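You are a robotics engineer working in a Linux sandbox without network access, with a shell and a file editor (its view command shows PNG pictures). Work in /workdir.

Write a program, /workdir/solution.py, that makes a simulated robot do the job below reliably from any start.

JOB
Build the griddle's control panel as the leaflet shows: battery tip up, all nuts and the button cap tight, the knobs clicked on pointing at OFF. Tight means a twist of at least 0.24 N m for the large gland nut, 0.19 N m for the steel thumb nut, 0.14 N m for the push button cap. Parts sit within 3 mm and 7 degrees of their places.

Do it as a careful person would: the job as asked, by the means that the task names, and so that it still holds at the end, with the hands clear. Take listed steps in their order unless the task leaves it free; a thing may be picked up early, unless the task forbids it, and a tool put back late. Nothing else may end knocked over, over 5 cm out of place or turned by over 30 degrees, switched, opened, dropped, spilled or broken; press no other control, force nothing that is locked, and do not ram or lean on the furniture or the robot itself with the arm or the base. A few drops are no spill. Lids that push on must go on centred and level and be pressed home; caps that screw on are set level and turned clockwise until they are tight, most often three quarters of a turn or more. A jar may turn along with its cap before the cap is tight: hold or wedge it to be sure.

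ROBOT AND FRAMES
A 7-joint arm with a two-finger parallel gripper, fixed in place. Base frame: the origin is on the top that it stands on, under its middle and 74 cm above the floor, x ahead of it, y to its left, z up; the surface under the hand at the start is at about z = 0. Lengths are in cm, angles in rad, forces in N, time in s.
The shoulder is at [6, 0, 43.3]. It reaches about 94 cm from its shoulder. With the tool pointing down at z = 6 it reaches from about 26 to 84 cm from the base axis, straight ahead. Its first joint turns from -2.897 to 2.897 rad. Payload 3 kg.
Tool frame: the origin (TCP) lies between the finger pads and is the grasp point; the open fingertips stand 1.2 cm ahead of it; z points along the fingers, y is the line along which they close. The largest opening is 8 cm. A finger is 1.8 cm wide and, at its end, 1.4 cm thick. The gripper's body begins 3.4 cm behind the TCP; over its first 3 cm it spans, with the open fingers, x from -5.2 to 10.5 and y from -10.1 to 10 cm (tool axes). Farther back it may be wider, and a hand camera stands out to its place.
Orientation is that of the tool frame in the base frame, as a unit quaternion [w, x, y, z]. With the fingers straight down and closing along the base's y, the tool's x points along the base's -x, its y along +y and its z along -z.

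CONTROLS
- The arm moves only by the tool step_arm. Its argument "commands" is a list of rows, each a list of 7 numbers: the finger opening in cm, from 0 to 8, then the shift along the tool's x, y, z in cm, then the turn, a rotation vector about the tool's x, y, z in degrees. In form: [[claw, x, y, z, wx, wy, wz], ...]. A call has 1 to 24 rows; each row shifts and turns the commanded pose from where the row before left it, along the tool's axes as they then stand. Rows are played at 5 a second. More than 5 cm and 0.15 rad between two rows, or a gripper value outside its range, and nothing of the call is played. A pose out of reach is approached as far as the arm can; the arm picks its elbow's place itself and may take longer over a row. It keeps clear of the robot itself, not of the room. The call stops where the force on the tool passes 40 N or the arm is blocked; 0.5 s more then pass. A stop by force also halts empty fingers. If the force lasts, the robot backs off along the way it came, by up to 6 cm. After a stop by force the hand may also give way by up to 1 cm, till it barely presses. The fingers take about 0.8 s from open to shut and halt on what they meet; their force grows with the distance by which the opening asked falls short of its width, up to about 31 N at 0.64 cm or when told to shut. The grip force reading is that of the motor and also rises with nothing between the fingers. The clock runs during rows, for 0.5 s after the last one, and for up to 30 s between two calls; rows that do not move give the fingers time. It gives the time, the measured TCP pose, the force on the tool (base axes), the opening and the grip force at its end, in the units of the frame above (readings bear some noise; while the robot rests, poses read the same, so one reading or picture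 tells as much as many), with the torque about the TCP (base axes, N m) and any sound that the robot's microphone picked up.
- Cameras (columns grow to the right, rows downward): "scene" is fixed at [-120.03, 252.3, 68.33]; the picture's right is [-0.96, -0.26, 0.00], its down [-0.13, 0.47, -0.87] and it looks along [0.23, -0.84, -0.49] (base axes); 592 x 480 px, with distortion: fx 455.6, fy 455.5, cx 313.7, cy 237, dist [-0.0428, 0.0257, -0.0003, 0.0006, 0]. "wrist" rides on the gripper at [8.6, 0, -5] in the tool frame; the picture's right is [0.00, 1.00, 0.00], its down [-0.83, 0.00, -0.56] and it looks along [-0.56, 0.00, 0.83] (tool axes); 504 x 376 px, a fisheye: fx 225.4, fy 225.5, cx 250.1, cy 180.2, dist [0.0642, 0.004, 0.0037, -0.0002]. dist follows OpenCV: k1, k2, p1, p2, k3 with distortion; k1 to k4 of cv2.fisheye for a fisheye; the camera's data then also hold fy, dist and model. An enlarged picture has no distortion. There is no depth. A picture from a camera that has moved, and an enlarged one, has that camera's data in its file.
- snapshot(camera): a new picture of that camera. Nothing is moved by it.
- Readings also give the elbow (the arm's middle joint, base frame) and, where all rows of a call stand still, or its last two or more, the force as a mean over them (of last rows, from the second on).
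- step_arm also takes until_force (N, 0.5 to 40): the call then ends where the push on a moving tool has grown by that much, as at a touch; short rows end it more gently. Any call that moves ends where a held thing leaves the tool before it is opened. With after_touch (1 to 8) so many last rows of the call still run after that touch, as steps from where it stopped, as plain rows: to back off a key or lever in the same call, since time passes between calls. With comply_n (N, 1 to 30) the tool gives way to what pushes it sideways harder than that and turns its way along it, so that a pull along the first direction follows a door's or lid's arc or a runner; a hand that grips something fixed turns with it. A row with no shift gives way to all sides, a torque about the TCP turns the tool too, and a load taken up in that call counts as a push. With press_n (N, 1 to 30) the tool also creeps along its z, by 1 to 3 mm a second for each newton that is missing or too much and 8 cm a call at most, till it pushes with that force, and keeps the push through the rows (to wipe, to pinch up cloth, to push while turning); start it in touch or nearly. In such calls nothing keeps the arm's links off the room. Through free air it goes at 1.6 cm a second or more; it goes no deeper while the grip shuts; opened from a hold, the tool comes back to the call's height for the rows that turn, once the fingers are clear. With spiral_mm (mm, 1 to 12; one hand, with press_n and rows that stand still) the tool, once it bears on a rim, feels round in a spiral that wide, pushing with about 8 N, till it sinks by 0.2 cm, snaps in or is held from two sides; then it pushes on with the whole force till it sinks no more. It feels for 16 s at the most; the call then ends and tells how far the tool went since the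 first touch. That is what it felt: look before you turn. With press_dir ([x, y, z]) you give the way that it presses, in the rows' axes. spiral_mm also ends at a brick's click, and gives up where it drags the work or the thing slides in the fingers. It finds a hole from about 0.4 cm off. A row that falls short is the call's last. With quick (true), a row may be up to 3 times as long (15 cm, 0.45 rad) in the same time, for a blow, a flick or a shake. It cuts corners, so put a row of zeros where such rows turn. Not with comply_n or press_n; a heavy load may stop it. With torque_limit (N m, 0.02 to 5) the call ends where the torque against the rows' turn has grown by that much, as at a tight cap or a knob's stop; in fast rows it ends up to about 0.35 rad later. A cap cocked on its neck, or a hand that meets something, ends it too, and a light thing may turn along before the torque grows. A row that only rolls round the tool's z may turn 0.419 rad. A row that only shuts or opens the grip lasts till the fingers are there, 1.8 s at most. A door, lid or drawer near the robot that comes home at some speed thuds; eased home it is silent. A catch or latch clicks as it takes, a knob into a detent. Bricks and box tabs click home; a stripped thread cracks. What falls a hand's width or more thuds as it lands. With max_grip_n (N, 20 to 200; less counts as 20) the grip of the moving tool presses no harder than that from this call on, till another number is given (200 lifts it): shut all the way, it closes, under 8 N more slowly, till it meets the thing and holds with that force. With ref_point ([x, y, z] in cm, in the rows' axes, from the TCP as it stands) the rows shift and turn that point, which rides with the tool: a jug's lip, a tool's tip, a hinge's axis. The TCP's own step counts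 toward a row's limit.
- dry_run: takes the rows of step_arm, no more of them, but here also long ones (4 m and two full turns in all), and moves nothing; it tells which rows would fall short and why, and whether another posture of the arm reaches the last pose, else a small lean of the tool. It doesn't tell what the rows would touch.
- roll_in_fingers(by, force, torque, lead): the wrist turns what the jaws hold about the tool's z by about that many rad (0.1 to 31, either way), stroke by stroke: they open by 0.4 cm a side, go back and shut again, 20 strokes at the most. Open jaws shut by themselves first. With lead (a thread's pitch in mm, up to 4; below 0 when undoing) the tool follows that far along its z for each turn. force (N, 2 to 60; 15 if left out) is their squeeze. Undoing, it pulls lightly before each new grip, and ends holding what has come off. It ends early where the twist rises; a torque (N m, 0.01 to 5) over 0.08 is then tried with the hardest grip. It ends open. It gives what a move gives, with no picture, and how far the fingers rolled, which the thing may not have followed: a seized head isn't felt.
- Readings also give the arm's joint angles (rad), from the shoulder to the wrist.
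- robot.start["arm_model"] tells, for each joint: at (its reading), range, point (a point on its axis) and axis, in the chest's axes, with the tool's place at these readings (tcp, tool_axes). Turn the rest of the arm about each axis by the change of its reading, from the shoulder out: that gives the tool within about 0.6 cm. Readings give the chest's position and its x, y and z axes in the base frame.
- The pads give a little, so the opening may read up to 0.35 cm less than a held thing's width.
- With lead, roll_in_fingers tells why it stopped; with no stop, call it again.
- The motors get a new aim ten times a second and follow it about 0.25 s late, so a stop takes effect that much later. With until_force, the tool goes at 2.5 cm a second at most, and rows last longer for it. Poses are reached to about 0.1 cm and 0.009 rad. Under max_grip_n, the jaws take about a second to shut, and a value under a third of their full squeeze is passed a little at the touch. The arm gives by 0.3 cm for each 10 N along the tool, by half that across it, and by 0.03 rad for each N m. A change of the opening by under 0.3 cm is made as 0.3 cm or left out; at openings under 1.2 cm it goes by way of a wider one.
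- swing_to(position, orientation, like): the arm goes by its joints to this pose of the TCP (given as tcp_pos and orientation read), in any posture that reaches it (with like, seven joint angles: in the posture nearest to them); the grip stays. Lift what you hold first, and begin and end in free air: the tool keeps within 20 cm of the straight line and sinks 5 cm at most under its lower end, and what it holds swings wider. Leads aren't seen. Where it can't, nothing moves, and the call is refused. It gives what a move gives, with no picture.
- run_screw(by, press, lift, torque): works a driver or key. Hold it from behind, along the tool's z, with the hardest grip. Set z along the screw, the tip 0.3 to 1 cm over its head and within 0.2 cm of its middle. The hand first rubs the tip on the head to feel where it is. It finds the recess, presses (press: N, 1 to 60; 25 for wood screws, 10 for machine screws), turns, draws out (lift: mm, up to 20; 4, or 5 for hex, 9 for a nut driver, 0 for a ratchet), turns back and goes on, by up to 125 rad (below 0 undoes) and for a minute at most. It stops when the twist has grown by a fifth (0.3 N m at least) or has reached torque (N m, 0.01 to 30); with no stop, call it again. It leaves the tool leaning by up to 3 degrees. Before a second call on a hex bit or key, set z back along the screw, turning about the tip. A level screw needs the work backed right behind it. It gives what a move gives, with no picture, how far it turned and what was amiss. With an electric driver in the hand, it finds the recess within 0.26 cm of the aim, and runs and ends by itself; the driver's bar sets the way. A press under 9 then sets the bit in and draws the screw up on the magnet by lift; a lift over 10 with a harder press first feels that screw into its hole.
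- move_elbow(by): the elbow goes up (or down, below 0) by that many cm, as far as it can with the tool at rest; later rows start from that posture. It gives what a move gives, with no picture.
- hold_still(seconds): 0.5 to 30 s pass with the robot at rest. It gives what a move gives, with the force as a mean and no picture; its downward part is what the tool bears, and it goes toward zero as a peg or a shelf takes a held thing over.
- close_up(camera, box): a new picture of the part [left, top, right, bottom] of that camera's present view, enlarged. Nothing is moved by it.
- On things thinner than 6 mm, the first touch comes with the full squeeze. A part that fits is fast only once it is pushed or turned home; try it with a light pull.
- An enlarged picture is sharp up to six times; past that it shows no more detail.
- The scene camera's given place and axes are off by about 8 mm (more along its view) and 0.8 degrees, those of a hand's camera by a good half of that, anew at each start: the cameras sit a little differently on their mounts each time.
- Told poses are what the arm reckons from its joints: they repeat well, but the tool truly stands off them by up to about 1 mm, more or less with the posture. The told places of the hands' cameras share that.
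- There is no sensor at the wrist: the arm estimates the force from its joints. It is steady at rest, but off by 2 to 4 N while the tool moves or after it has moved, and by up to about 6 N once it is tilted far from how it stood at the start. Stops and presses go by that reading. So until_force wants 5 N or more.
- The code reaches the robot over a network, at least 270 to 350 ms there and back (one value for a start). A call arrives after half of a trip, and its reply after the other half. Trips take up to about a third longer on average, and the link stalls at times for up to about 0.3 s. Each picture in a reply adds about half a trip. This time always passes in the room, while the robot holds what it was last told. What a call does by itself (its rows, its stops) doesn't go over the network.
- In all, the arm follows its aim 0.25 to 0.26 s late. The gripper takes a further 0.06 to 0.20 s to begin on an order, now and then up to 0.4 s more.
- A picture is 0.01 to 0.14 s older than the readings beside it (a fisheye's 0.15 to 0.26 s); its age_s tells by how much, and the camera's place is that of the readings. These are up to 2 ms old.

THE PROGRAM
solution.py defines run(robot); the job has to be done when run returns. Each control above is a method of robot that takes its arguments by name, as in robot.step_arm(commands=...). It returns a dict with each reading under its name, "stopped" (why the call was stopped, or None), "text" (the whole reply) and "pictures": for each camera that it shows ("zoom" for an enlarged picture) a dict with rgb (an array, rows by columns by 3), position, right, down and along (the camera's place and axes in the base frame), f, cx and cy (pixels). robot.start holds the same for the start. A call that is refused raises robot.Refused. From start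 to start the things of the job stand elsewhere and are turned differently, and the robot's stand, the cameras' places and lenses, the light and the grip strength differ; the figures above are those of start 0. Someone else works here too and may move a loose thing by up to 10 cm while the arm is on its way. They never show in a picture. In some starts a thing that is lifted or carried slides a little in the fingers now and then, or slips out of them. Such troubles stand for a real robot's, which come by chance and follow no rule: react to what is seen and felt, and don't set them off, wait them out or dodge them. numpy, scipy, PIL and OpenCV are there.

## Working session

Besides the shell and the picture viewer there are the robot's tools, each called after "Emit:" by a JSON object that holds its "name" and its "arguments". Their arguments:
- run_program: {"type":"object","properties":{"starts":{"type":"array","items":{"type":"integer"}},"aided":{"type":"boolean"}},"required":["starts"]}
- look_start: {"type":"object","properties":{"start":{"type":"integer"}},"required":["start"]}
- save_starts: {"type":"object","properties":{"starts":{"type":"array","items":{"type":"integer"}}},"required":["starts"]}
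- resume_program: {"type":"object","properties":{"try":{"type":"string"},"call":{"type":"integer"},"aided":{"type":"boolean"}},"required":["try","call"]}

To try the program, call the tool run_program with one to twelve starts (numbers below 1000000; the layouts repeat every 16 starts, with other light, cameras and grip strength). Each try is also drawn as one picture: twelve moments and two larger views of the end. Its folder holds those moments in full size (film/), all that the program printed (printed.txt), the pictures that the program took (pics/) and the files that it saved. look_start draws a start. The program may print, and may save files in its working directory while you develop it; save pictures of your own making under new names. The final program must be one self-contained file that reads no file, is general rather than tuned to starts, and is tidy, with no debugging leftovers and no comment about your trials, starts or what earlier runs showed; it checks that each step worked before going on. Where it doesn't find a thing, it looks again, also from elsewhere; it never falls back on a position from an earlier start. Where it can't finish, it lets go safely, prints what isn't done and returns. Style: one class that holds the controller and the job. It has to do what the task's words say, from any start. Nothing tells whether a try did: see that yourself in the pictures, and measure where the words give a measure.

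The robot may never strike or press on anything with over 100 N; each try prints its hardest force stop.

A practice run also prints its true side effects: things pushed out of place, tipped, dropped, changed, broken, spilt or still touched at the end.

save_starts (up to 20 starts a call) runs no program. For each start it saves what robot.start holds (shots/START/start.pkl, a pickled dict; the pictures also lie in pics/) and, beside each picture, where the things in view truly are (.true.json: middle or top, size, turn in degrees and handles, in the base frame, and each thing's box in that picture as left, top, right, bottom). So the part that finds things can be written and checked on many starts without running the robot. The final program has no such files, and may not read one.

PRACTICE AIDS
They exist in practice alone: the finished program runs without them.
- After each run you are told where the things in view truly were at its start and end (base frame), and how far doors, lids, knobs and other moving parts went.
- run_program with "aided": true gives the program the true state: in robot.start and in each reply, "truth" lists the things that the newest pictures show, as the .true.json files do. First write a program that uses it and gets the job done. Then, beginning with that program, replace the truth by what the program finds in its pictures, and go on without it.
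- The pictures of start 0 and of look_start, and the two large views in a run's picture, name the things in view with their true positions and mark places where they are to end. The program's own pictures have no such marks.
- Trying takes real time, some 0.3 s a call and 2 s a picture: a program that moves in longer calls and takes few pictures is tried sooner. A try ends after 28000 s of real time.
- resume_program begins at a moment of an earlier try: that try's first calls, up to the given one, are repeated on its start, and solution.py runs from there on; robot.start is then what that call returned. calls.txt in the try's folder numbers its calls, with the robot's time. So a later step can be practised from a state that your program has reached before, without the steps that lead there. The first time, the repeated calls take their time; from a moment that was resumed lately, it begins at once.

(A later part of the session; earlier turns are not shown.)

Emit:
{"name": "run_program", "arguments": {"starts": [116,117,118,119,120,121,122,123,124,125,126,127]}}

```text
start 116: the program ran to its end; ended at 1665 s after 588 calls; force stops 0; side effects: none; picture: runs/037_start116/film.png
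truly, at the start (base frame, cm): gas manifold middle [30.3, -2.3, 4.0], turned -138.0 degrees; black fascia panel middle [42.2, -15.5, 0.7], turned -135.0 degrees; brass valve spindle middle [66.5, 12.8, 4.1], turned -135.0 degrees; white seal bush middle [57.5, 29.9, 0.8], turned -126.0 degrees; brass valve spindle middle [58.0, 4.3, 4.1], turned -135.0 degrees; white seal bush middle [53.1, 7.0, 1.2], turned 136.0 degrees; red igniter battery middle [64.1, 9.9, 2.9], turned 65.0 degrees; large gland nut middle [60.4, 22.5, 1.3], turned 18.0 degrees; large gland nut middle [48.1, 12.5, 1.3], turned 176.0 degrees; valve part tray middle [56.2, 14.5, 0.8], turned -135.0 degrees; small cooking plate middle [52.4, 21.9, -13.6], turned -135.0 degrees; camp grill knob middle [44.6, 34.7, -13.7], turned -135.0 degrees; camp grill plate tray middle [51.6, 22.6, -14.4], turned -135.0 degrees; long wind guard middle [61.7, 12.6, -11.7], turned -135.0 degrees; camp grill knob middle [49.1, 39.3, -13.7], turned -135.0 degrees
truly, at the end (base frame, cm): gas manifold middle [30.2, -2.4, 4.0], turned -138.0 degrees; black fascia panel middle [38.3, 25.4, 0.7], turned -139.0 degrees; brass valve spindle middle [24.7, -7.0, 5.5], turned -18.0 degrees; chrome bezel middle [21.1, -24.3, 1.2], turned 49.0 degrees; brass valve spindle middle [30.1, -2.2, 5.5], turned -3.0 degrees; chrome bezel middle [9.3, -28.4, 1.2], turned -90.0 degrees; red igniter battery middle [35.8, 3.0, 5.7], turned -60.0 degrees; large gland nut middle [24.7, -7.0, 4.9], turned 120.0 degrees; steel thumb nut middle [14.2, -16.3, 1.2], turned 70.0 degrees; burner knob middle [22.8, -30.5, 1.8], turned -135.0 degrees; large gland nut middle [30.0, -2.2, 4.9], turned -97.0 degrees; steel thumb nut middle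 [16.2, -26.9, 1.2], turned -94.0 degrees; burner knob middle [14.3, -36.2, 1.8], turned -78.0 degrees; push button cap middle [3.1, -26.2, 1.6], turned -135.0 degrees; control panel leaflet middle [48.0, -31.3, 13.3], turned -137.0 degrees; valve part tray middle [56.4, 14.3, 0.8], turned -136.0 degrees
Stopped: the fascia could not be fitted.
Not done: fascia, thumb nut, thumb nut, button cap, bezel, bezel, knob, knob.

start 117: the program ran to its end; ended at 1299 s after 614 calls; force stops 0; side effects: none; picture: runs/037_start117/film.png
truly, at the start (base frame, cm): gas manifold middle [32.4, -2.3, 4.0], turned -137.0 degrees; black fascia panel middle [43.3, -12.5, 0.7], turned -132.0 degrees; brass valve spindle middle [67.1, 12.1, 4.1], turned -135.0 degrees; white seal bush middle [58.8, 24.5, 1.2], turned 147.0 degrees; chrome bezel middle [21.2, -23.3, 1.2], turned -112.0 degrees; brass valve spindle middle [58.6, 3.7, 4.1], turned -135.0 degrees; white seal bush middle [54.2, 20.0, 1.2], turned 96.0 degrees; chrome bezel middle [11.7, -29.5, 1.2], turned 143.0 degrees; red igniter battery middle [62.3, 2.5, 2.9], turned 40.0 degrees; large gland nut middle [59.7, 17.6, 1.3], turned 63.0 degrees; steel thumb nut middle [16.5, -19.5, 1.2], turned 0.0 degrees; burner knob middle [22.8, -30.5, 1.8], turned -135.0 degrees; large gland nut middle [48.5, 13.8, 1.3], turned -82.0 degrees; control panel leaflet middle [52.7, -26.3, 13.3], turned -136.0 degrees
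truly, at the end (base frame, cm): gas manifold middle [32.4, -2.4, 4.0], turned -136.0 degrees; black fascia panel middle [32.2, -2.2, 6.0], turned -136.0 degrees; chrome bezel middle [32.3, -2.2, 6.8], turned -75.0 degrees; chrome bezel middle [27.1, -7.2, 6.8], turned -158.0 degrees; steel thumb nut middle [41.9, 7.2, 7.4], turned -51.0 degrees; burner knob middle [32.2, -2.2, 9.3], turned -137.0 degrees; steel thumb nut middle [22.5, -11.6, 7.4], turned -52.0 degrees; burner knob middle [27.0, -7.2, 9.3], turned -137.0 degrees; push button cap middle [37.8, 3.2, 8.1], turned -19.0 degrees; control panel leaflet middle [52.7, -26.3, 13.3], turned -136.0 degrees; valve part tray middle [56.9, 14.0, 0.8], turned -135.0 degrees; knob tray middle [13.8, -27.9, 0.7], turned -135.0 degrees
The control panel is built.

start 118: the program ran to its end; ended at 1134 s after 529 calls; force stops 0; side effects: none; picture: runs/037_start118/film.png
truly, at the start (base frame, cm): gas manifold middle [40.5, -23.7, 4.0], turned 179.0 degrees; black fascia panel middle [40.1, -39.2, 0.7], turned 174.0 degrees; brass valve spindle middle [76.0, -38.0, 4.1], turned 180.0 degrees; chrome bezel middle [16.2, -25.4, 1.2], turned -17.0 degrees; brass valve spindle middle [64.0, -38.0, 4.1], turned 180.0 degrees; white seal bush middle [58.0, -37.3, 0.8], turned 2.0 degrees; chrome bezel middle [2.5, -24.4, 1.2], turned -105.0 degrees; red igniter battery middle [70.9, -41.3, 2.9], turned -2.0 degrees; large gland nut middle [77.5, -32.1, 1.3], turned -15.0 degrees; steel thumb nut middle [17.4, -20.2, 1.2], turned 174.0 degrees; burner knob middle [11.4, -34.9, 1.8], turned 103.0 degrees; large gland nut middle [65.9, -27.2, 1.3], turned 39.0 degrees; steel thumb nut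 middle [11.2, -19.6, 1.2], turned 174.0 degrees; burner knob middle [5.9, -32.9, 1.8], turned 158.0 degrees; push button cap middle [4.6, -18.9, 1.6], turned 174.0 degrees; control panel leaflet middle [36.6, -55.7, 13.3], turned -179.0 degrees
truly, at the end (base frame, cm): gas manifold middle [40.3, -23.8, 4.0], turned 179.0 degrees; black fascia panel middle [40.4, -23.6, 6.0], turned 178.0 degrees; chrome bezel middle [40.3, -23.5, 6.8], turned -79.0 degrees; chrome bezel middle [33.1, -23.4, 6.8], turned 148.0 degrees; steel thumb nut middle [53.8, -23.9, 7.4], turned 61.0 degrees; burner knob middle [40.3, -23.5, 9.3], turned 178.0 degrees; steel thumb nut middle [26.8, -23.2, 7.4], turned 177.0 degrees; burner knob middle [33.1, -23.3, 9.3], turned 178.0 degrees; push button cap middle [48.1, -23.7, 8.1], turned 113.0 degrees; control panel leaflet middle [36.6, -55.7, 13.3], turned -179.0 degrees; valve part tray middle [70.0, -29.5, 0.8], turned 180.0 degrees; camp grill firebox middle [40.8, -20.5, -11.4], turned 180.0 degrees; knob tray middle [10.1, -28.3, 0.7], turned 174.0 degrees
The control panel is built.

start 119: the program ran to its end; ended at 1354 s after 659 calls; force stops 0; side effects: none; picture: runs/037_start119/film.png
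truly, at the start (base frame, cm): gas manifold middle [26.0, -6.6, 4.0], turned -134.0 degrees; black fascia panel middle [36.8, -18.5, 0.7], turned -133.0 degrees; brass valve spindle middle [62.9, 9.2, 4.1], turned -135.0 degrees; white seal bush middle [59.0, 15.4, 1.2], turned -10.0 degrees; brass valve spindle middle [54.4, 0.7, 4.1], turned -135.0 degrees; white seal bush middle [50.8, 16.6, 1.2], turned 73.0 degrees; red igniter battery middle [62.0, 4.8, 2.9], turned -29.0 degrees; large gland nut middle [48.7, 21.2, 1.3], turned 37.0 degrees; burner knob middle [17.8, -33.1, 1.8], turned 88.0 degrees; large gland nut middle [40.8, 10.1, 1.3], turned -140.0 degrees; valve part tray middle [52.6, 10.9, 0.8], turned -135.0 degrees; control panel leaflet middle [47.7, -31.5, 13.3], turned -136.0 degrees
truly, at the end (base frame, cm): gas manifold middle [25.9, -6.7, 4.0], turned -135.0 degrees; black fascia panel middle [25.7, -6.6, 6.0], turned -135.0 degrees; chrome bezel middle [25.7, -6.6, 6.9], turned -146.0 degrees; chrome bezel middle [20.6, -11.7, 6.9], turned 5.0 degrees; steel thumb nut middle [35.2, 3.1, 7.4], turned -58.0 degrees; burner knob middle [25.7, -6.5, 9.3], turned -134.0 degrees; steel thumb nut middle [16.3, -16.1, 7.4], turned -26.0 degrees; burner knob middle [20.7, -11.6, 9.3], turned -133.0 degrees; push button cap middle [31.2, -1.0, 8.1], turned -29.0 degrees; control panel leaflet middle [47.7, -31.5, 13.3], turned -136.0 degrees; valve part tray middle [52.7, 11.0, 0.8], turned -135.0 degrees; knob tray middle [10.3, -31.5, 0.7], turned -135.0 degrees
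The control panel is built.

start 120: the program ran to its end; ended at 1563 s after 721 calls; force stops 0; side effects: none; picture: runs/037_start120/film.png
truly, at the start (base frame, cm): gas manifold middle [25.4, 14.5, 4.0], turned -94.0 degrees; black fascia panel middle [38.4, 13.6, 0.7], turned -96.0 degrees; brass valve spindle middle [38.8, 52.0, 4.1], turned -93.0 degrees; white seal bush middle [41.6, 36.8, 1.2], turned 146.0 degrees; chrome bezel middle [26.1, -13.2, 1.2], turned 26.0 degrees; brass valve spindle middle [38.1, 40.0, 4.1], turned -93.0 degrees; white seal bush middle [22.1, 47.3, 1.2], turned 175.0 degrees; chrome bezel middle [29.0, -19.5, 1.2], turned -90.0 degrees; red igniter battery middle [38.4, 46.0, 2.9], turned -93.0 degrees; large gland nut middle [25.6, 54.9, 1.3], turned 86.0 degrees; burner knob middle [37.1, -8.1, 1.8], turned -150.0 degrees; large gland nut middle [24.7, 42.6, 1.3], turned 129.0 degrees; burner knob middle [39.1, -23.4, 1.8], turned -117.0 degrees; push button cap middle [22.5, -22.8, 1.6], turned 83.0 degrees
truly, at the end (base frame, cm): gas manifold middle [25.5, 14.4, 4.0], turned -94.0 degrees; black fascia panel middle [25.4, 14.5, 6.0], turned -94.0 degrees; chrome bezel middle [25.3, 14.5, 6.9], turned 96.0 degrees; chrome bezel middle [24.8, 7.3, 6.9], turned 26.0 degrees; steel thumb nut middle [24.3, 1.0, 7.4], turned 103.0 degrees; burner knob middle [25.3, 14.4, 9.3], turned -95.0 degrees; steel thumb nut middle [26.2, 27.9, 7.4], turned 123.0 degrees; burner knob middle [24.8, 7.2, 9.3], turned -92.0 degrees; push button cap middle [25.8, 22.2, 8.1], turned -146.0 degrees; control panel leaflet middle [55.5, 15.0, 13.3], turned -90.0 degrees; valve part tray middle [30.0,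 46.5, 0.8], turned -93.0 degrees; knob tray middle [29.5, -15.0, 0.7], turned -90.0 degrees
The control panel is built.

start 121: the program ran to its end; ended at 1322 s after 634 calls; force stops 0; side effects: none; picture: runs/037_start121/film.png
truly, at the start (base frame, cm): gas manifold middle [38.5, 6.0, 4.0], turned -135.0 degrees; black fascia panel middle [49.5, -5.2, 0.7], turned -136.0 degrees; brass valve spindle middle [73.5, 19.8, 4.1], turned -135.0 degrees; white seal bush middle [69.1, 29.0, 1.2], turned -40.0 degrees; chrome bezel middle [20.3, -16.8, 1.2], turned -94.0 degrees; brass valve spindle middle [65.0, 11.3, 4.1], turned -135.0 degrees; white seal bush middle [60.5, 24.8, 1.2], turned -163.0 degrees; chrome bezel middle [18.5, -25.0, 1.2], turned -45.0 degrees; red igniter battery middle [69.3, 15.6, 2.9], turned -135.0 degrees; large gland nut middle [56.8, 31.1, 1.3], turned 19.0 degrees; steel thumb nut middle [29.8, -17.0, 1.2], turned -56.0 degrees; burner knob middle [27.5, -24.9, 1.8], turned -117.0 degrees; large gland nut middle [55.2, 17.5, 1.3], turned -154.0 degrees; steel thumb nut middle [14.9, -14.4, 1.2], turned -135.0 degrees; burner knob middle [23.5, -29.8, 1.8], turned -135.0 degrees; push button cap middle [13.4, -19.4, 1.6], turned -161.0 degrees
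truly, at the end (base frame, cm): gas manifold middle [38.4, 6.0, 4.0], turned -135.0 degrees; black fascia panel middle [38.2, 6.2, 6.0], turned -135.0 degrees; chrome bezel middle [38.2, 6.2, 6.9], turned -108.0 degrees; chrome bezel middle [33.1, 1.1, 6.9], turned 45.0 degrees; steel thumb nut middle [47.8, 15.8, 7.4], turned 99.0 degrees; burner knob middle [38.3, 6.2, 9.3], turned -135.0 degrees; steel thumb nut middle [28.8, -3.4, 7.4], turned 39.0 degrees; burner knob middle [33.2, 1.1, 9.3], turned -135.0 degrees; push button cap middle [43.8, 11.7, 8.1], turned 169.0 degrees; control panel leaflet middle [60.3, -18.4, 13.3], turned -137.0 degrees; valve part tray middle [63.2, 21.6, 0.8], turned -135.0 degrees; knob tray middle [20.9, -20.9, 0.7], turned -135.0 degrees
The control panel is built.

start 122: the program ran to its end; ended at 1393 s after 713 calls; force stops 0; side effects: none; picture: runs/037_start122/film.png
truly, at the start (base frame, cm): gas manifold middle [24.7, -10.1, 4.0], turned -90.0 degrees; black fascia panel middle [38.9, -10.4, 0.7], turned -84.0 degrees; brass valve spindle middle [38.3, 28.4, 4.1], turned -88.0 degrees; white seal bush middle [30.7, 29.0, 1.2], turned -178.0 degrees; chrome bezel middle [28.9, -34.4, 1.2], turned -92.0 degrees; brass valve spindle middle [38.7, 16.4, 4.1], turned -88.0 degrees; white seal bush middle [33.5, 8.1, 0.8], turned -94.0 degrees; chrome bezel middle [30.6, -47.3, 1.2], turned -133.0 degrees; red igniter battery middle [41.7, 22.5, 2.9], turned -116.0 degrees; steel thumb nut middle [21.9, -31.9, 1.2], turned -93.0 degrees; burner knob middle [36.2, -36.7, 1.8], turned 37.0 degrees; large gland nut middle [24.2, 17.7, 1.3], turned 54.0 degrees; steel thumb nut middle [20.4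, -38.3, 1.2], turned -92.0 degrees; burner knob middle [37.3, -43.6, 1.8], turned -92.0 degrees; push button cap middle [20.2, -45.0, 1.6], turned -92.0 degrees; control panel leaflet middle [55.5, -10.0, 13.3], turned -90.0 degrees
truly, at the end (base frame, cm): gas manifold middle [24.8, -10.0, 4.0], turned -91.0 degrees; black fascia panel middle [24.5, -9.9, 6.0], turned -91.0 degrees; chrome bezel middle [24.5, -9.9, 6.9], turned 66.0 degrees; chrome bezel middle [24.4, -17.2, 6.9], turned 25.0 degrees; steel thumb nut middle [24.8, 3.5, 7.4], turned 168.0 degrees; burner knob middle [24.5, -10.0, 9.3], turned -93.0 degrees; steel thumb nut middle [24.3, -23.5, 7.4], turned 44.0 degrees; burner knob middle [24.4, -17.2, 9.3], turned -91.0 degrees; push button cap middle [24.7, -2.2, 8.1], turned 57.0 degrees; control panel leaflet middle [55.5, -10.0, 13.3], turned -90.0 degrees; knob tray middle [29.2, -38.9, 0.7], turned -92.0 degrees; valve part tray middle [30.0, 22.1, 0.8], turned -88.0 degrees
The control panel is built.

start 123: the program ran to its end; ended at 1559 s after 731 calls; force stops 0; side effects: none; picture: runs/037_start123/film.png
truly, at the start (base frame, cm): gas manifold middle [25.2, 19.0, 4.0], turned -90.0 degrees; black fascia panel middle [36.9, 19.5, 0.7], turned -88.0 degrees; brass valve spindle middle [38.0, 56.0, 4.1], turned -90.0 degrees; white seal bush middle [38.8, 40.6, 1.2], turned 57.0 degrees; chrome bezel middle [27.5, -5.3, 1.2], turned -102.0 degrees; brass valve spindle middle [38.0, 44.0, 4.1], turned -90.0 degrees; white seal bush middle [26.7, 45.6, 1.2], turned -22.0 degrees; chrome bezel middle [26.7, -14.1, 1.2], turned -70.0 degrees; red igniter battery middle [41.7, 49.5, 2.9], turned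 -11.0 degrees; large gland nut middle [25.2, 55.0, 1.3], turned 39.0 degrees; steel thumb nut middle [20.7, -3.5, 1.2], turned -90.0 degrees; burner knob middle [37.7, -5.5, 1.8], turned -90.0 degrees; large gland nut middle [20.0, 42.1, 1.3], turned -110.0 degrees; steel thumb nut middle [20.7, -9.7, 1.2], turned -90.0 degrees; burner knob middle [34.5, -11.9, 1.8], turned 69.0 degrees; valve part tray middle [29.5, 50.0, 0.8], turned -90.0 degrees
truly, at the end (base frame, cm): gas manifold middle [25.3, 18.9, 4.0], turned -89.0 degrees; black fascia panel middle [25.0, 18.9, 6.0], turned -89.0 degrees; chrome bezel middle [25.0, 18.9, 6.9], turned -27.0 degrees; chrome bezel middle [25.2, 11.7, 6.9], turned 36.0 degrees; steel thumb nut middle [24.9, 32.4, 7.4], turned -70.0 degrees; burner knob middle [25.0, 18.9, 9.3], turned -89.0 degrees; steel thumb nut middle [25.2, 5.4, 7.4], turned -126.0 degrees; burner knob middle [25.1, 11.7, 9.3], turned -90.0 degrees; push button cap middle [24.9, 26.7, 8.1], turned -60.0 degrees; control panel leaflet middle [56.1, 19.6, 13.3], turned -92.0 degrees; valve part tray middle [29.5, 50.0, 0.8], turned -90.0 degrees; camp grill firebox middle [20.5, 20.8, -11.4], turned -90.0 degrees; knob tray middle [29.5, -10.0, 0.7], turned -90.0 degrees
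The control panel is built.

start 124: the program ran to its end; ended at 1255 s after 612 calls; force stops 0; side effects: none; picture: runs/037_start124/film.png
truly, at the start (base frame, cm): gas manifold middle [31.2, -2.3, 4.0], turned -134.0 degrees; black fascia panel middle [43.4, -14.2, 0.7], turned -135.0 degrees; brass valve spindle middle [66.7, 12.8, 4.1], turned -135.0 degrees; white seal bush middle [67.4, 16.6, 1.2], turned 154.0 degrees; brass valve spindle middle [58.2, 4.3, 4.1], turned -135.0 degrees; white seal bush middle [54.9, 8.2, 1.2], turned 177.0 degrees; red igniter battery middle [60.1, 16.6, 2.9], turned -100.0 degrees; large gland nut middle [57.8, 22.3, 1.3], turned -16.0 degrees; large gland nut middle [47.5, 17.0, 1.3], turned -135.0 degrees
truly, at the end (base frame, cm): gas manifold middle [31.2, -2.4, 4.0], turned -134.0 degrees; black fascia panel middle [31.1, -2.1, 6.0], turned -133.0 degrees; chrome bezel middle [31.0, -2.1, 6.9], turned -11.0 degrees; chrome bezel middle [26.1, -7.4, 6.9], turned -92.0 degrees; steel thumb nut middle [40.3, 7.6, 7.4], turned -46.0 degrees; burner knob middle [31.0, -2.2, 9.3], turned -134.0 degrees; steel thumb nut middle [21.7, -12.0, 7.4], turned -83.0 degrees; burner knob middle [26.1, -7.4, 9.3], turned -136.0 degrees; push button cap middle [36.4, 3.4, 8.1], turned 49.0 degrees; control panel leaflet middle [53.8, -25.5, 13.3], turned -137.0 degrees; valve part tray middle [56.4, 14.5, 0.8], turned -135.0 degrees; knob tray middle [13.1, -26.4, 0.7], turned -133.0 degrees
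The control panel is built.

start 125: the program ran to its end; ended at 1314 s after 627 calls; force stops 0; side effects: none; picture: runs/037_start125/film.png
truly, at the start (base frame, cm): gas manifold middle [23.5, 11.6, 4.0], turned -90.0 degrees; black fascia panel middle [39.8, 10.9, 0.7], turned -88.0 degrees; brass valve spindle middle [38.0, 46.0, 4.1], turned -90.0 degrees; white seal bush middle [41.4, 39.9, 1.2], turned -154.0 degrees; chrome bezel middle [29.5, -14.2, 1.2], turned -92.0 degrees; brass valve spindle middle [38.0, 34.0, 4.1], turned -90.0 degrees; white seal bush middle [26.2, 31.4, 1.2], turned -81.0 degrees; chrome bezel middle [29.2, -23.2, 1.2], turned -92.0 degrees; red igniter battery middle [38.0, 40.0, 2.9], turned -90.0 degrees; large gland nut middle [21.1, 46.7, 1.3], turned 80.0 degrees; steel thumb nut middle [21.3, -11.9, 1.2], turned -92.0 degrees; burner knob middle [37.2, -12.8, 1.8], turned -74.0 degrees; large gland nut middle [23.0, 38.2, 1.3], turned 114.0 degrees; steel thumb nut middle [21.1, -18.1, 1.2], turned -92.0 degrees; burner knob middle [35.9, -26.8, 1.8], turned 34.0 degrees; valve part tray middle [29.5, 40.0, 0.8], turned -90.0 degrees
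truly, at the end (base frame, cm): gas manifold middle [23.6, 11.4, 4.0], turned -90.0 degrees; black fascia panel middle [23.3, 11.4, 6.0], turned -90.0 degrees; chrome bezel middle [23.3, 11.3, 6.8], turned -18.0 degrees; chrome bezel middle [23.3, 4.1, 6.8], turned -78.0 degrees; steel thumb nut middle [23.3, 24.9, 7.4], turned 57.0 degrees; burner knob middle [23.3, 11.4, 9.3], turned -90.0 degrees; steel thumb nut middle [23.4, -2.1, 7.4], turned -95.0 degrees; burner knob middle [23.4, 4.2, 9.3], turned -90.0 degrees; push button cap middle [23.3, 19.2, 8.1], turned -141.0 degrees; control panel leaflet middle [55.7, 0.6, 13.3], turned -91.0 degrees; valve part tray middle [29.5, 40.0, 0.8], turned -90.0 degrees; knob tray middle [29.9, -18.7, 0.7], turned -92.0 degrees
The control panel is built.

start 126: the program ran to its end; ended at 1349 s after 678 calls; force stops 0; side effects: none; picture: runs/037_start126/film.png
truly, at the start (base frame, cm): gas manifold middle [28.5, -6.7, 4.0], turned -128.0 degrees; black fascia panel middle [38.2, -18.4, 0.7], turned -130.0 degrees; brass valve spindle middle [62.9, 9.2, 4.1], turned -135.0 degrees; white seal bush middle [57.7, 20.0, 1.2], turned 66.0 degrees; chrome bezel middle [16.6, -27.2, 1.2], turned -28.0 degrees; brass valve spindle middle [54.4, 0.7, 4.1], turned -135.0 degrees; white seal bush middle [48.5, -1.8, 0.8], turned 97.0 degrees; red igniter battery middle [58.7, 5.0, 2.9], turned -135.0 degrees; large gland nut middle [52.6, 18.1, 1.3], turned 150.0 degrees; burner knob middle [19.4, -34.3, 1.8], turned -138.0 degrees; large gland nut middle [40.9, 12.8, 1.3], turned 14.0 degrees; burner knob middle [14.4, -40.3, 1.8], turned 90.0 degrees; control panel leaflet middle [51.5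, -28.6, 13.3], turned -135.0 degrees
truly, at the end (base frame, cm): gas manifold middle [28.3, -6.9, 4.0], turned -128.0 degrees; black fascia panel middle [28.0, -6.7, 6.0], turned -128.0 degrees; chrome bezel middle [28.1, -6.7, 6.8], turned 55.0 degrees; chrome bezel middle [23.6, -12.4, 6.8], turned 19.0 degrees; steel thumb nut middle [36.4, 3.9, 7.4], turned -114.0 degrees; burner knob middle [28.1, -6.7, 9.3], turned -128.0 degrees; steel thumb nut middle [19.7, -17.3, 7.4], turned -19.0 degrees; burner knob middle [23.6, -12.4, 9.3], turned -129.0 degrees; push button cap middle [32.9, -0.6, 8.1], turned -57.0 degrees; control panel leaflet middle [51.5, -28.6, 13.3], turned -135.0 degrees; valve part tray middle [52.6, 11.0, 0.8], turned -135.0 degrees; knob tray middle [10.6, -31.2, 0.7], turned -138.0 degrees
The control panel is built.

start 127: the program ran to its end; ended at 1304 s after 624 calls; force stops 0; side effects: none; picture: runs/037_start127/film.png
truly, at the start (base frame, cm): gas manifold middle [32.3, -3.2, 4.0], turned -139.0 degrees; black fascia panel middle [41.1, -12.8, 0.7], turned -135.0 degrees; brass valve spindle middle [66.7, 12.3, 4.1], turned -134.0 degrees; white seal bush middle [64.9, 6.2, 1.2], turned 42.0 degrees; chrome bezel middle [15.8, -23.4, 1.2], turned -168.0 degrees; brass valve spindle middle [58.3, 3.7, 4.1], turned -134.0 degrees; white seal bush middle [55.2, 15.1, 1.2], turned 149.0 degrees; chrome bezel middle [7.0, -33.3, 1.2], turned 60.0 degrees; large gland nut middle [48.2, 22.0, 1.3], turned -69.0 degrees; steel thumb nut middle [14.7, -15.8, 1.2], turned 58.0 degrees; burner knob middle [22.8, -30.5, 1.8], turned -135.0 degrees; large gland nut middle [44.5, 14.5, 1.3], turned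 164.0 degrees; steel thumb nut middle [7.8, -21.5, 1.2], turned -135.0 degrees; burner knob middle [16.4, -36.9, 1.8], turned -135.0 degrees; push button cap middle [3.1, -26.2, 1.6], turned -135.0 degrees; control panel leaflet middle [49.6, -29.6, 13.3], turned -133.0 degrees
truly, at the end (base frame, cm): gas manifold middle [32.3, -3.2, 4.0], turned -140.0 degrees; black fascia panel middle [32.1, -2.9, 6.0], turned -140.0 degrees; chrome bezel middle [32.1, -2.9, 6.9], turned -128.0 degrees; chrome bezel middle [26.6, -7.6, 6.9], turned 40.0 degrees; steel thumb nut middle [21.8, -11.7, 7.4], turned -53.0 degrees; burner knob middle [32.1, -3.0, 9.3], turned -140.0 degrees; steel thumb nut middle [42.5, 5.7, 7.4], turned -169.0 degrees; burner knob middle [26.6, -7.6, 9.3], turned -138.0 degrees; push button cap middle [38.1, 2.0, 8.1], turned -59.0 degrees; control panel leaflet middle [49.6, -29.6, 13.3], turned -133.0 degrees; valve part tray middle [56.4, 13.9, 0.8], turned -134.0 degrees; camp grill firebox middle [29.2, 0.2, -11.4], turned -135.0 degrees; knob tray middle [13.8, -27.9, 0.7], turned -135.0 degrees
The control panel is built.
```

View /workdir/runs/037_start116/film.png

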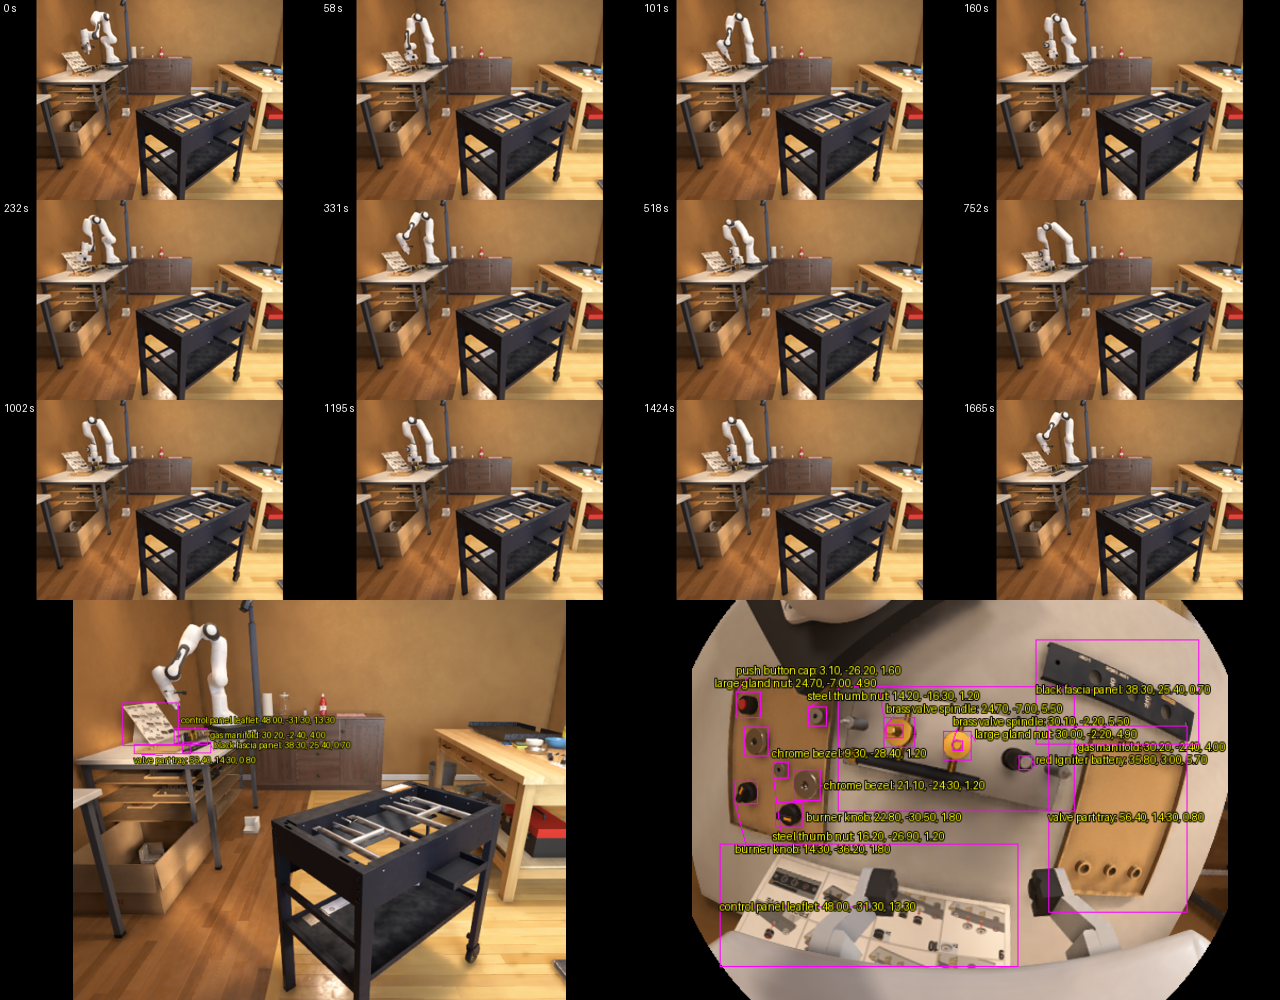

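```bash
cd /workdir; ls runs/037_start116 | head; wc -l runs/037_start116/calls.txt; sed -n 1,5p runs/037_start116/calls.txt | cut -c1-300; ls runs/037_start116/pics | wc -l; cat runs/037_start116/printed.txt | tail -5; wc -l src/*
```

```text
calls.txt
film
film.png
pics
printed.txt
solution.py
580 runs/037_start116/calls.txt
1 1.8 s step_arm
2 3.8 s swing_to
3 4.2 s snapshot
4 6.8 s swing_to
5 7.3 s snapshot
272
Stopped: the fascia could not be fitted.
Not done: fascia, thumb nut, thumb nut, button cap, bezel, bezel, knob, knob.
   103 src/a_head.py
    76 src/a_shapes.py
    75 src/a_steps.py
    17 src/b_class.py
   267 src/c_motion.py
   230 src/d_vision.py
   100 src/e_world.py
   256 src/f_look.py
   197 src/f_search.py
   575 src/g_hand.py
   106 src/h_job.py
     4 src/z_run.py
  2006 total
```

```bash
cd /workdir && sed -n 225,580p runs/037_start116/calls.txt | awk '{printf "%s:%s:%s ", $1,$2,substr($4,1,4); if (NF>4) {for(i=5;i<=NF;i++) printf "%s ", $i}}' | fold -w 200 | head -50
```

```text
225:487.2:step 226:490.6:step 227:493.2:step 228:495.9:step 229:498.4:step 230:501.1:step 231:503.5:step 232:506.0:step 233:508.5:step 234:511.1:step 235:513.2:step 236:515.7:step 237:517.9:step 238:5
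20.6:step 239:522.8:step 240:525.8:step 241:528.4:step 242:531.1:step 243:533.2:step 244:535.6:step 245:537.9:step 246:540.7:step 247:542.9:step 248:545.6:step 249:548.0:step 250:550.7:step 251:553.2:
step 252:555.7:step 253:557.8:step 254:560.0:step 255:561.5:step 256:563.5:step 257:564.7:step 258:565.8:step 259:567.0:step 260:568.2:step 261:569.3:step 262:570.4:step 263:571.7:step 264:573.2:step 
265:573.6:clos 266:576.5:swin 267:579.6:swin 268:580.0:clos 269:583.3:swin 270:583.7:dry_ 271:584.1:clos 272:587.1:step 273:589.2:step 274:590.5:step 275:592.4:step 276:596.0:swin 277:598.3:swin 278:6
00.3:swin 279:600.7:dry_ 280:601.0:clos 281:601.9:clos 282:603.4:step 283:607.1:step 284:608.5:step 285:609.8:step 286:610.2:clos 287:613.6:swin 288:616.4:swin 289:616.8:clos 290:619.9:swin 291:620.2:
clos 292:620.8:snap 293:649.6:swin 294:652.3:swin 295:652.8:dry_ 296:653.2:clos 297:657.6:step 298:662.9:step 299:664.0:step 300:667.8:step 301:669.8:step 302:673.0:swin 303:675.5:swin 304:676.0:clos 
305:679.5:swin 306:679.9:clos 307:680.5:snap 308:712.1:swin 309:712.6:dry_ 310:713.0:clos 311:717.5:step 312:722.9:step 313:723.9:step 314:726.9:step 315:728.8:step 316:731.1:swin 317:731.6:clos 318:7
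34.2:swin 319:734.8:clos 320:735.3:snap 321:744.1:swin 322:747.0:swin 323:747.3:dry_ 324:747.7:clos 325:752.1:step 326:754.2:step 327:756.2:step 328:758.4:step 329:760.0:swin 330:760.4:dry_ 331:760.8:
clos 332:761.3:clos 333:762.5:clos 334:764.5:step 335:765.8:step 336:767.5:step 337:784.8:step 338:786.3:step 339:803.6:step 340:805.0:step 341:806.3:step 342:808.3:swin 343:808.7:dry_ 344:809.2:clos 
345:809.8:clos 346:810.9:clos 347:813.2:step 348:814.5:step 349:815.7:step 350:817.4:step 351:835.0:step 352:836.4:step 353:854.0:step 354:855.3:step 355:856.7:step 356:858.9:swin 357:859.3:dry_ 358:8
59.8:clos 359:860.3:clos 360:861.5:clos 361:863.6:step 362:865.0:step 363:866.7:step 364:884.0:step 365:885.3:step 366:902.6:step 367:903.9:step 368:905.3:step 369:907.1:swin 370:907.6:dry_ 371:907.9:
clos 372:908.5:clos 373:909.7:clos 374:911.8:step 375:913.2:step 376:914.3:step 377:915.9:step 378:933.2:step 379:934.6:step 380:952.0:step 381:953.4:step 382:954.8:step 383:957.0:swin 384:957.4:dry_ 
385:957.8:clos 386:958.4:clos 387:959.5:clos 388:961.7:step 389:963.1:step 390:964.7:step 391:982.0:step 392:983.4:step 393:1000.9:step 394:1002.3:step 395:1003.7:step 396:1006.0:swin 397:1006.5:dry_ 
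398:1006.9:clos 399:1007.5:clos 400:1008.6:clos 401:1010.5:step 402:1011.9:step 403:1013.0:step 404:1014.6:step 405:1031.8:step 406:1033.1:step 407:1050.4:step 408:1051.8:step 409:1053.1:step 410:1054
.9:swin 411:1055.3:dry_ 412:1055.7:clos 413:1056.3:clos 414:1057.3:clos 415:1059.3:step 416:1060.6:step 417:1062.4:step 418:1079.7:step 419:1081.0:step 420:1098.6:step 421:1100.0:step 422:1101.3:step 
423:1103.2:swin 424:1103.6:dry_ 425:1104.0:clos 426:1104.5:clos 427:1105.7:clos 428:1107.9:step 429:1109.2:step 430:1110.9:step 431:1128.2:step 432:1129.5:step 433:1146.9:step 434:1148.2:step 435:1149
.5:step 436:1151.6:swin 437:1152.0:dry_ 438:1152.4:clos 439:1153.0:clos 440:1154.0:clos 441:1156.2:step 442:1157.5:step 443:1159.3:step 444:1176.8:step 445:1178.2:step 446:1195.5:step 447:1196.9:step 
448:1198.2:step 449:1200.3:swin 450:1200.7:dry_ 451:1201.1:clos 452:1201.7:clos 453:1202.9:clos 454:1205.2:step 455:1206.5:step 456:1208.2:step 457:1225.5:step 458:1227.0:step 459:1244.5:step 460:1245
.8:step 461:1247.1:step 462:1248.9:swin 463:1249.3:dry_ 464:1249.7:clos 465:1250.3:clos 466:1251.5:clos 467:1253.6:step 468:1254.9:step 469:1256.1:step 470:1257.7:step 471:1275.2:step 472:1276.6:step 
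473:1294.1:step 474:1295.5:step 475:1296.8:step 476:1299.0:swin 477:1299.4:dry_ 478:1299.8:clos 479:1300.3:clos 480:1301.5:clos 481:1303.8:step 482:1305.2:step 483:1306.3:step 484:1308.1:step 485:1325
.4:step 486:1326.7:step 487:1344.0:step 488:1345.4:step 489:1346.7:step 490:1348.6:swin 491:1349.0:dry_ 492:1349.4:clos 493:1350.1:clos 494:1351.2:clos 495:1353.5:step 496:1355.0:step 497:1356.7:step 
498:1374.3:step 499:1375.7:step 500:1393.2:step 501:1394.5:step 502:1395.9:step 503:1397.7:swin 504:1398.0:dry_ 505:1398.5:clos 506:1399.1:clos 507:1400.2:clos 508:1402.3:step 509:1403.7:step 510:1405
.0:step 511:1406.7:step 512:1424.0:step 513:1425.5:step 514:1443.0:step 515:1444.4:step 516:1445.7:step 517:1447.5:swin 518:1447.9:dry_ 519:1448.4:clos 520:1449.0:clos 521:1450.0:clos 522:1452.1:step 
523:1453.4:step 524:1455.0:step 525:1472.5:step 526:1474.0:step 527:1491.5:step 528:1492.9:step 529:1494.2:step 530:1496.1:swin 531:1496.5:dry_ 532:1496.9:clos 533:1497.6:clos 534:1498.6:clos 535:1500
.6:step 536:1502.0:step 537:1503.2:step 538:1504.9:step 539:1522.5:step 540:1523.9:step 541:1541.4:step 542:1542.7:step 543:1544.2:step 544:1546.1:swin 545:1546.5:dry_ 546:1546.9:clos 547:1547.6:clos 
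548:1548.7:clos 549:1550.8:step 550:1552.1:step 551:1553.8:step 552:1571.2:step 553:1572.6:step 554:1589.9:step 555:1591.3:step 556:1592.6:step 557:1594.5:swin 558:1594.9:dry_ 559:1595.3:clos 560:1595
.9:clos 561:1597.1:clos 562:1599.3:step 563:1600.6:step 564:1601.8:step 565:1603.4:step 566:1620.7:step 567:1622.0:step 568:1639.3:step 569:1640.8:step 570:1642.1:step 571:1645.2:swin 572:1647.6:swin 
573:1648.0:dry_ 574:1651.9:step 575:1657.6:step 576:1658.7:step 577:1660.0:step 578:1661.9:step 579:1664.6:swin 580:1665.0:clos 
```

```bash
cd /workdir && cat src/h_job.py; grep -n "def " src/g_hand.py; cat dev/one.py
```

```text
    def inspect(self, step):
        """Looks for a part on its place, from other sides if need be."""
        seen = self.look_at_fitted(step)
        for aside in VIEWPOINTS[1:]:
            if seen is None:
                self.check_panel()
                self.go_look(self.on_panel(step.x, step.seat + 2.0), 16.0, aside)
                seen = self.look_at_fitted(step)
        return seen

    def finish(self, step):
        """Makes a part that has been let go on its place fast; tells whether it is home.

        A part that sits badly is taken up again.
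        """
        part = step.part
        fast = self.snapped if part is KNOB_PART else not step.torque
        for attempt in range(5):
            seen = self.inspect(step)
            if seen is None:
                self.lose_track(part, self.on_panel(step.x))
                return False
            high = seen.pos[2] - step.seat
            askew = abs(heading(seen.rot[:, 0] @ self.panel.rot)) if part in KEYED else 0.0
            if fast and high < (0.5 if part is BUSH_PART else 0.25) and askew < 0.115:
                return True
            if step.torque:
                fast = self.tighten(step)
            elif part is KNOB_PART and (self.snapped or high < 0.6 and askew < 0.06 + 0.015 * attempt):
                fast = self.click(step, seen, 24.0 + 3.0 * attempt) or attempt > 1
            else:
                self.loose.append(seen)
                if self.take(seen, step):
                    return False
                self.loose = [thing for thing in self.loose if np.linalg.norm(thing.pos - seen.pos) > 1.5]
        raise Failure(f"the {part.name} does not go home")

    # ------------------------------------------------------------------ the job

    def prepare(self):
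        """Finds the work, calibrates the camera on it and finds it again, more exactly."""
        for calibrated in (False, True):
            views = []
            for turn in (0.0, 0.4, -0.3):
                views += self.look_round(turn)
                if self.survey(views) and self.check_panel() and (calibrated or self.calibrate()):
                    break
            else:
                raise Failure("the manifold, the leaflet and the trays were not all found")

    def try_step(self, step, attempt):
        """One go at a step, from wherever the last one ended; tells whether it is done."""
        if self.held is None:
            if step.part is FASCIA_PART:
                self.check_panel()
            known = self.find(step.part)
            if not self.take(known[attempt // 3 % len(known)], step):
                return False
        axes = self.line_up(step)
        if axes is None:
            self.put_down()
        if axes is None or not self.insert(step, axes):
            return False
        if step.torque:
            self.start_thread(step)
        self.let_go()
        return self.finish(step)

    def do_step(self, step):
        for attempt in range(20):
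            self.variety = 0.6 * min(attempt, 4)
            try:
                if self.try_step(step, attempt):
                    return
            except Slip:
                self.rise()
                self.set_claw(self.opening_for(step.part))
                if np.linalg.norm((self.pos - self.on_panel(step.x))[:2]) < 4.0 and self.finish(step):
                    return
        raise Failure(f"the {step.part.name} could not be fitted")

    def stand_clear(self):
        """Sets down what the hand still holds and takes the hand away from the work."""
        try:
            self.rise()
            if self.held is not None and not self.put_down():
                self.lower(self.pos * FLAT, step=0.4)
                self.let_go()
        except Slip:
            self.rise()
        self.claw = 8.0
        if self.panel is None or not self.check_panel():
            self.move(self.pos + 5.0 * UP)

    def build(self):
        try:
            self.prepare()
            for step in STEPS:
                self.do_step(step)
                self.done.append(step)
        except (Failure, Slip, self.robot.Refused) as trouble:
            print(f"Stopped: {trouble}.")
        self.stand_clear()
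        left = [step.part.name for step in STEPS[len(self.done):]]
        print("Not done: " + ", ".join(left) + "." if left else "The control panel is built.")
4:    def lower(self, pos, rot=None, step=0.3, force=7.0):
8:    def rise(self):
18:    def opening_for(part):
21:    def approach(self, pos, rot):
29:    def missed_at(self, pos, rot):
34:    def clear_approaches(self, ends, width, solids):
49:    def upright_holds(thing):
65:    def odd_holds(self, thing, closings, solids):
88:    def holds(self, thing, solids):
102:    def grasps(self, thing, step):
124:    def span(held):
129:    def in_hand(thing, pos, rot):
133:    def look_closely(self, thing):
150:    def take(self, thing, step):
184:    def grips(self, span):
187:    def ways_out(self, thing, solids):
217:    def touches(self, thing):
241:    def drag(self, thing):
271:    def best_release(self, held):
288:    def free_spots(self, part, solids):
305:    def put_down(self):
337:    def foot(self):
340:    def tool_for(self, foot, axes, held=None):
346:    def placings(self, step, held):
374:    def placing_cost(self, step, held):
378:    def look_at_held(self):
406:    def look_at_place(self, step):
419:    def line_up(self, step):
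440:    def insert(self, step, axes):
457:    def feel_round(self):
462:    def let_go(self):
468:    def roll_rows(self, angle, lead=0.0, pace=0.33):
474:    def start_thread(self, step):
485:    def go_to_turn(self, step, longest=4.5):
503:    def resists(self, step, angle):
519:    def tighten(self, step):
550:    def click(self, step, seen, force):
561:    def look_at_fitted(self, step):

def main(a):
    take = a.take
    def taken(thing, step):
        a.log('KNOWN', thing.part.name, ((thing.pos - a.panel.pos) @ a.panel.rot).round(1), 't%.0f' % np.degrees(np.arccos(np.clip(thing.rot[2, 2], -1, 1))))
        return take(thing, step)
    a.take = taken
    try: a.do_step(STEPS[len(a.done)])
    except Failure as e: print(e)
```

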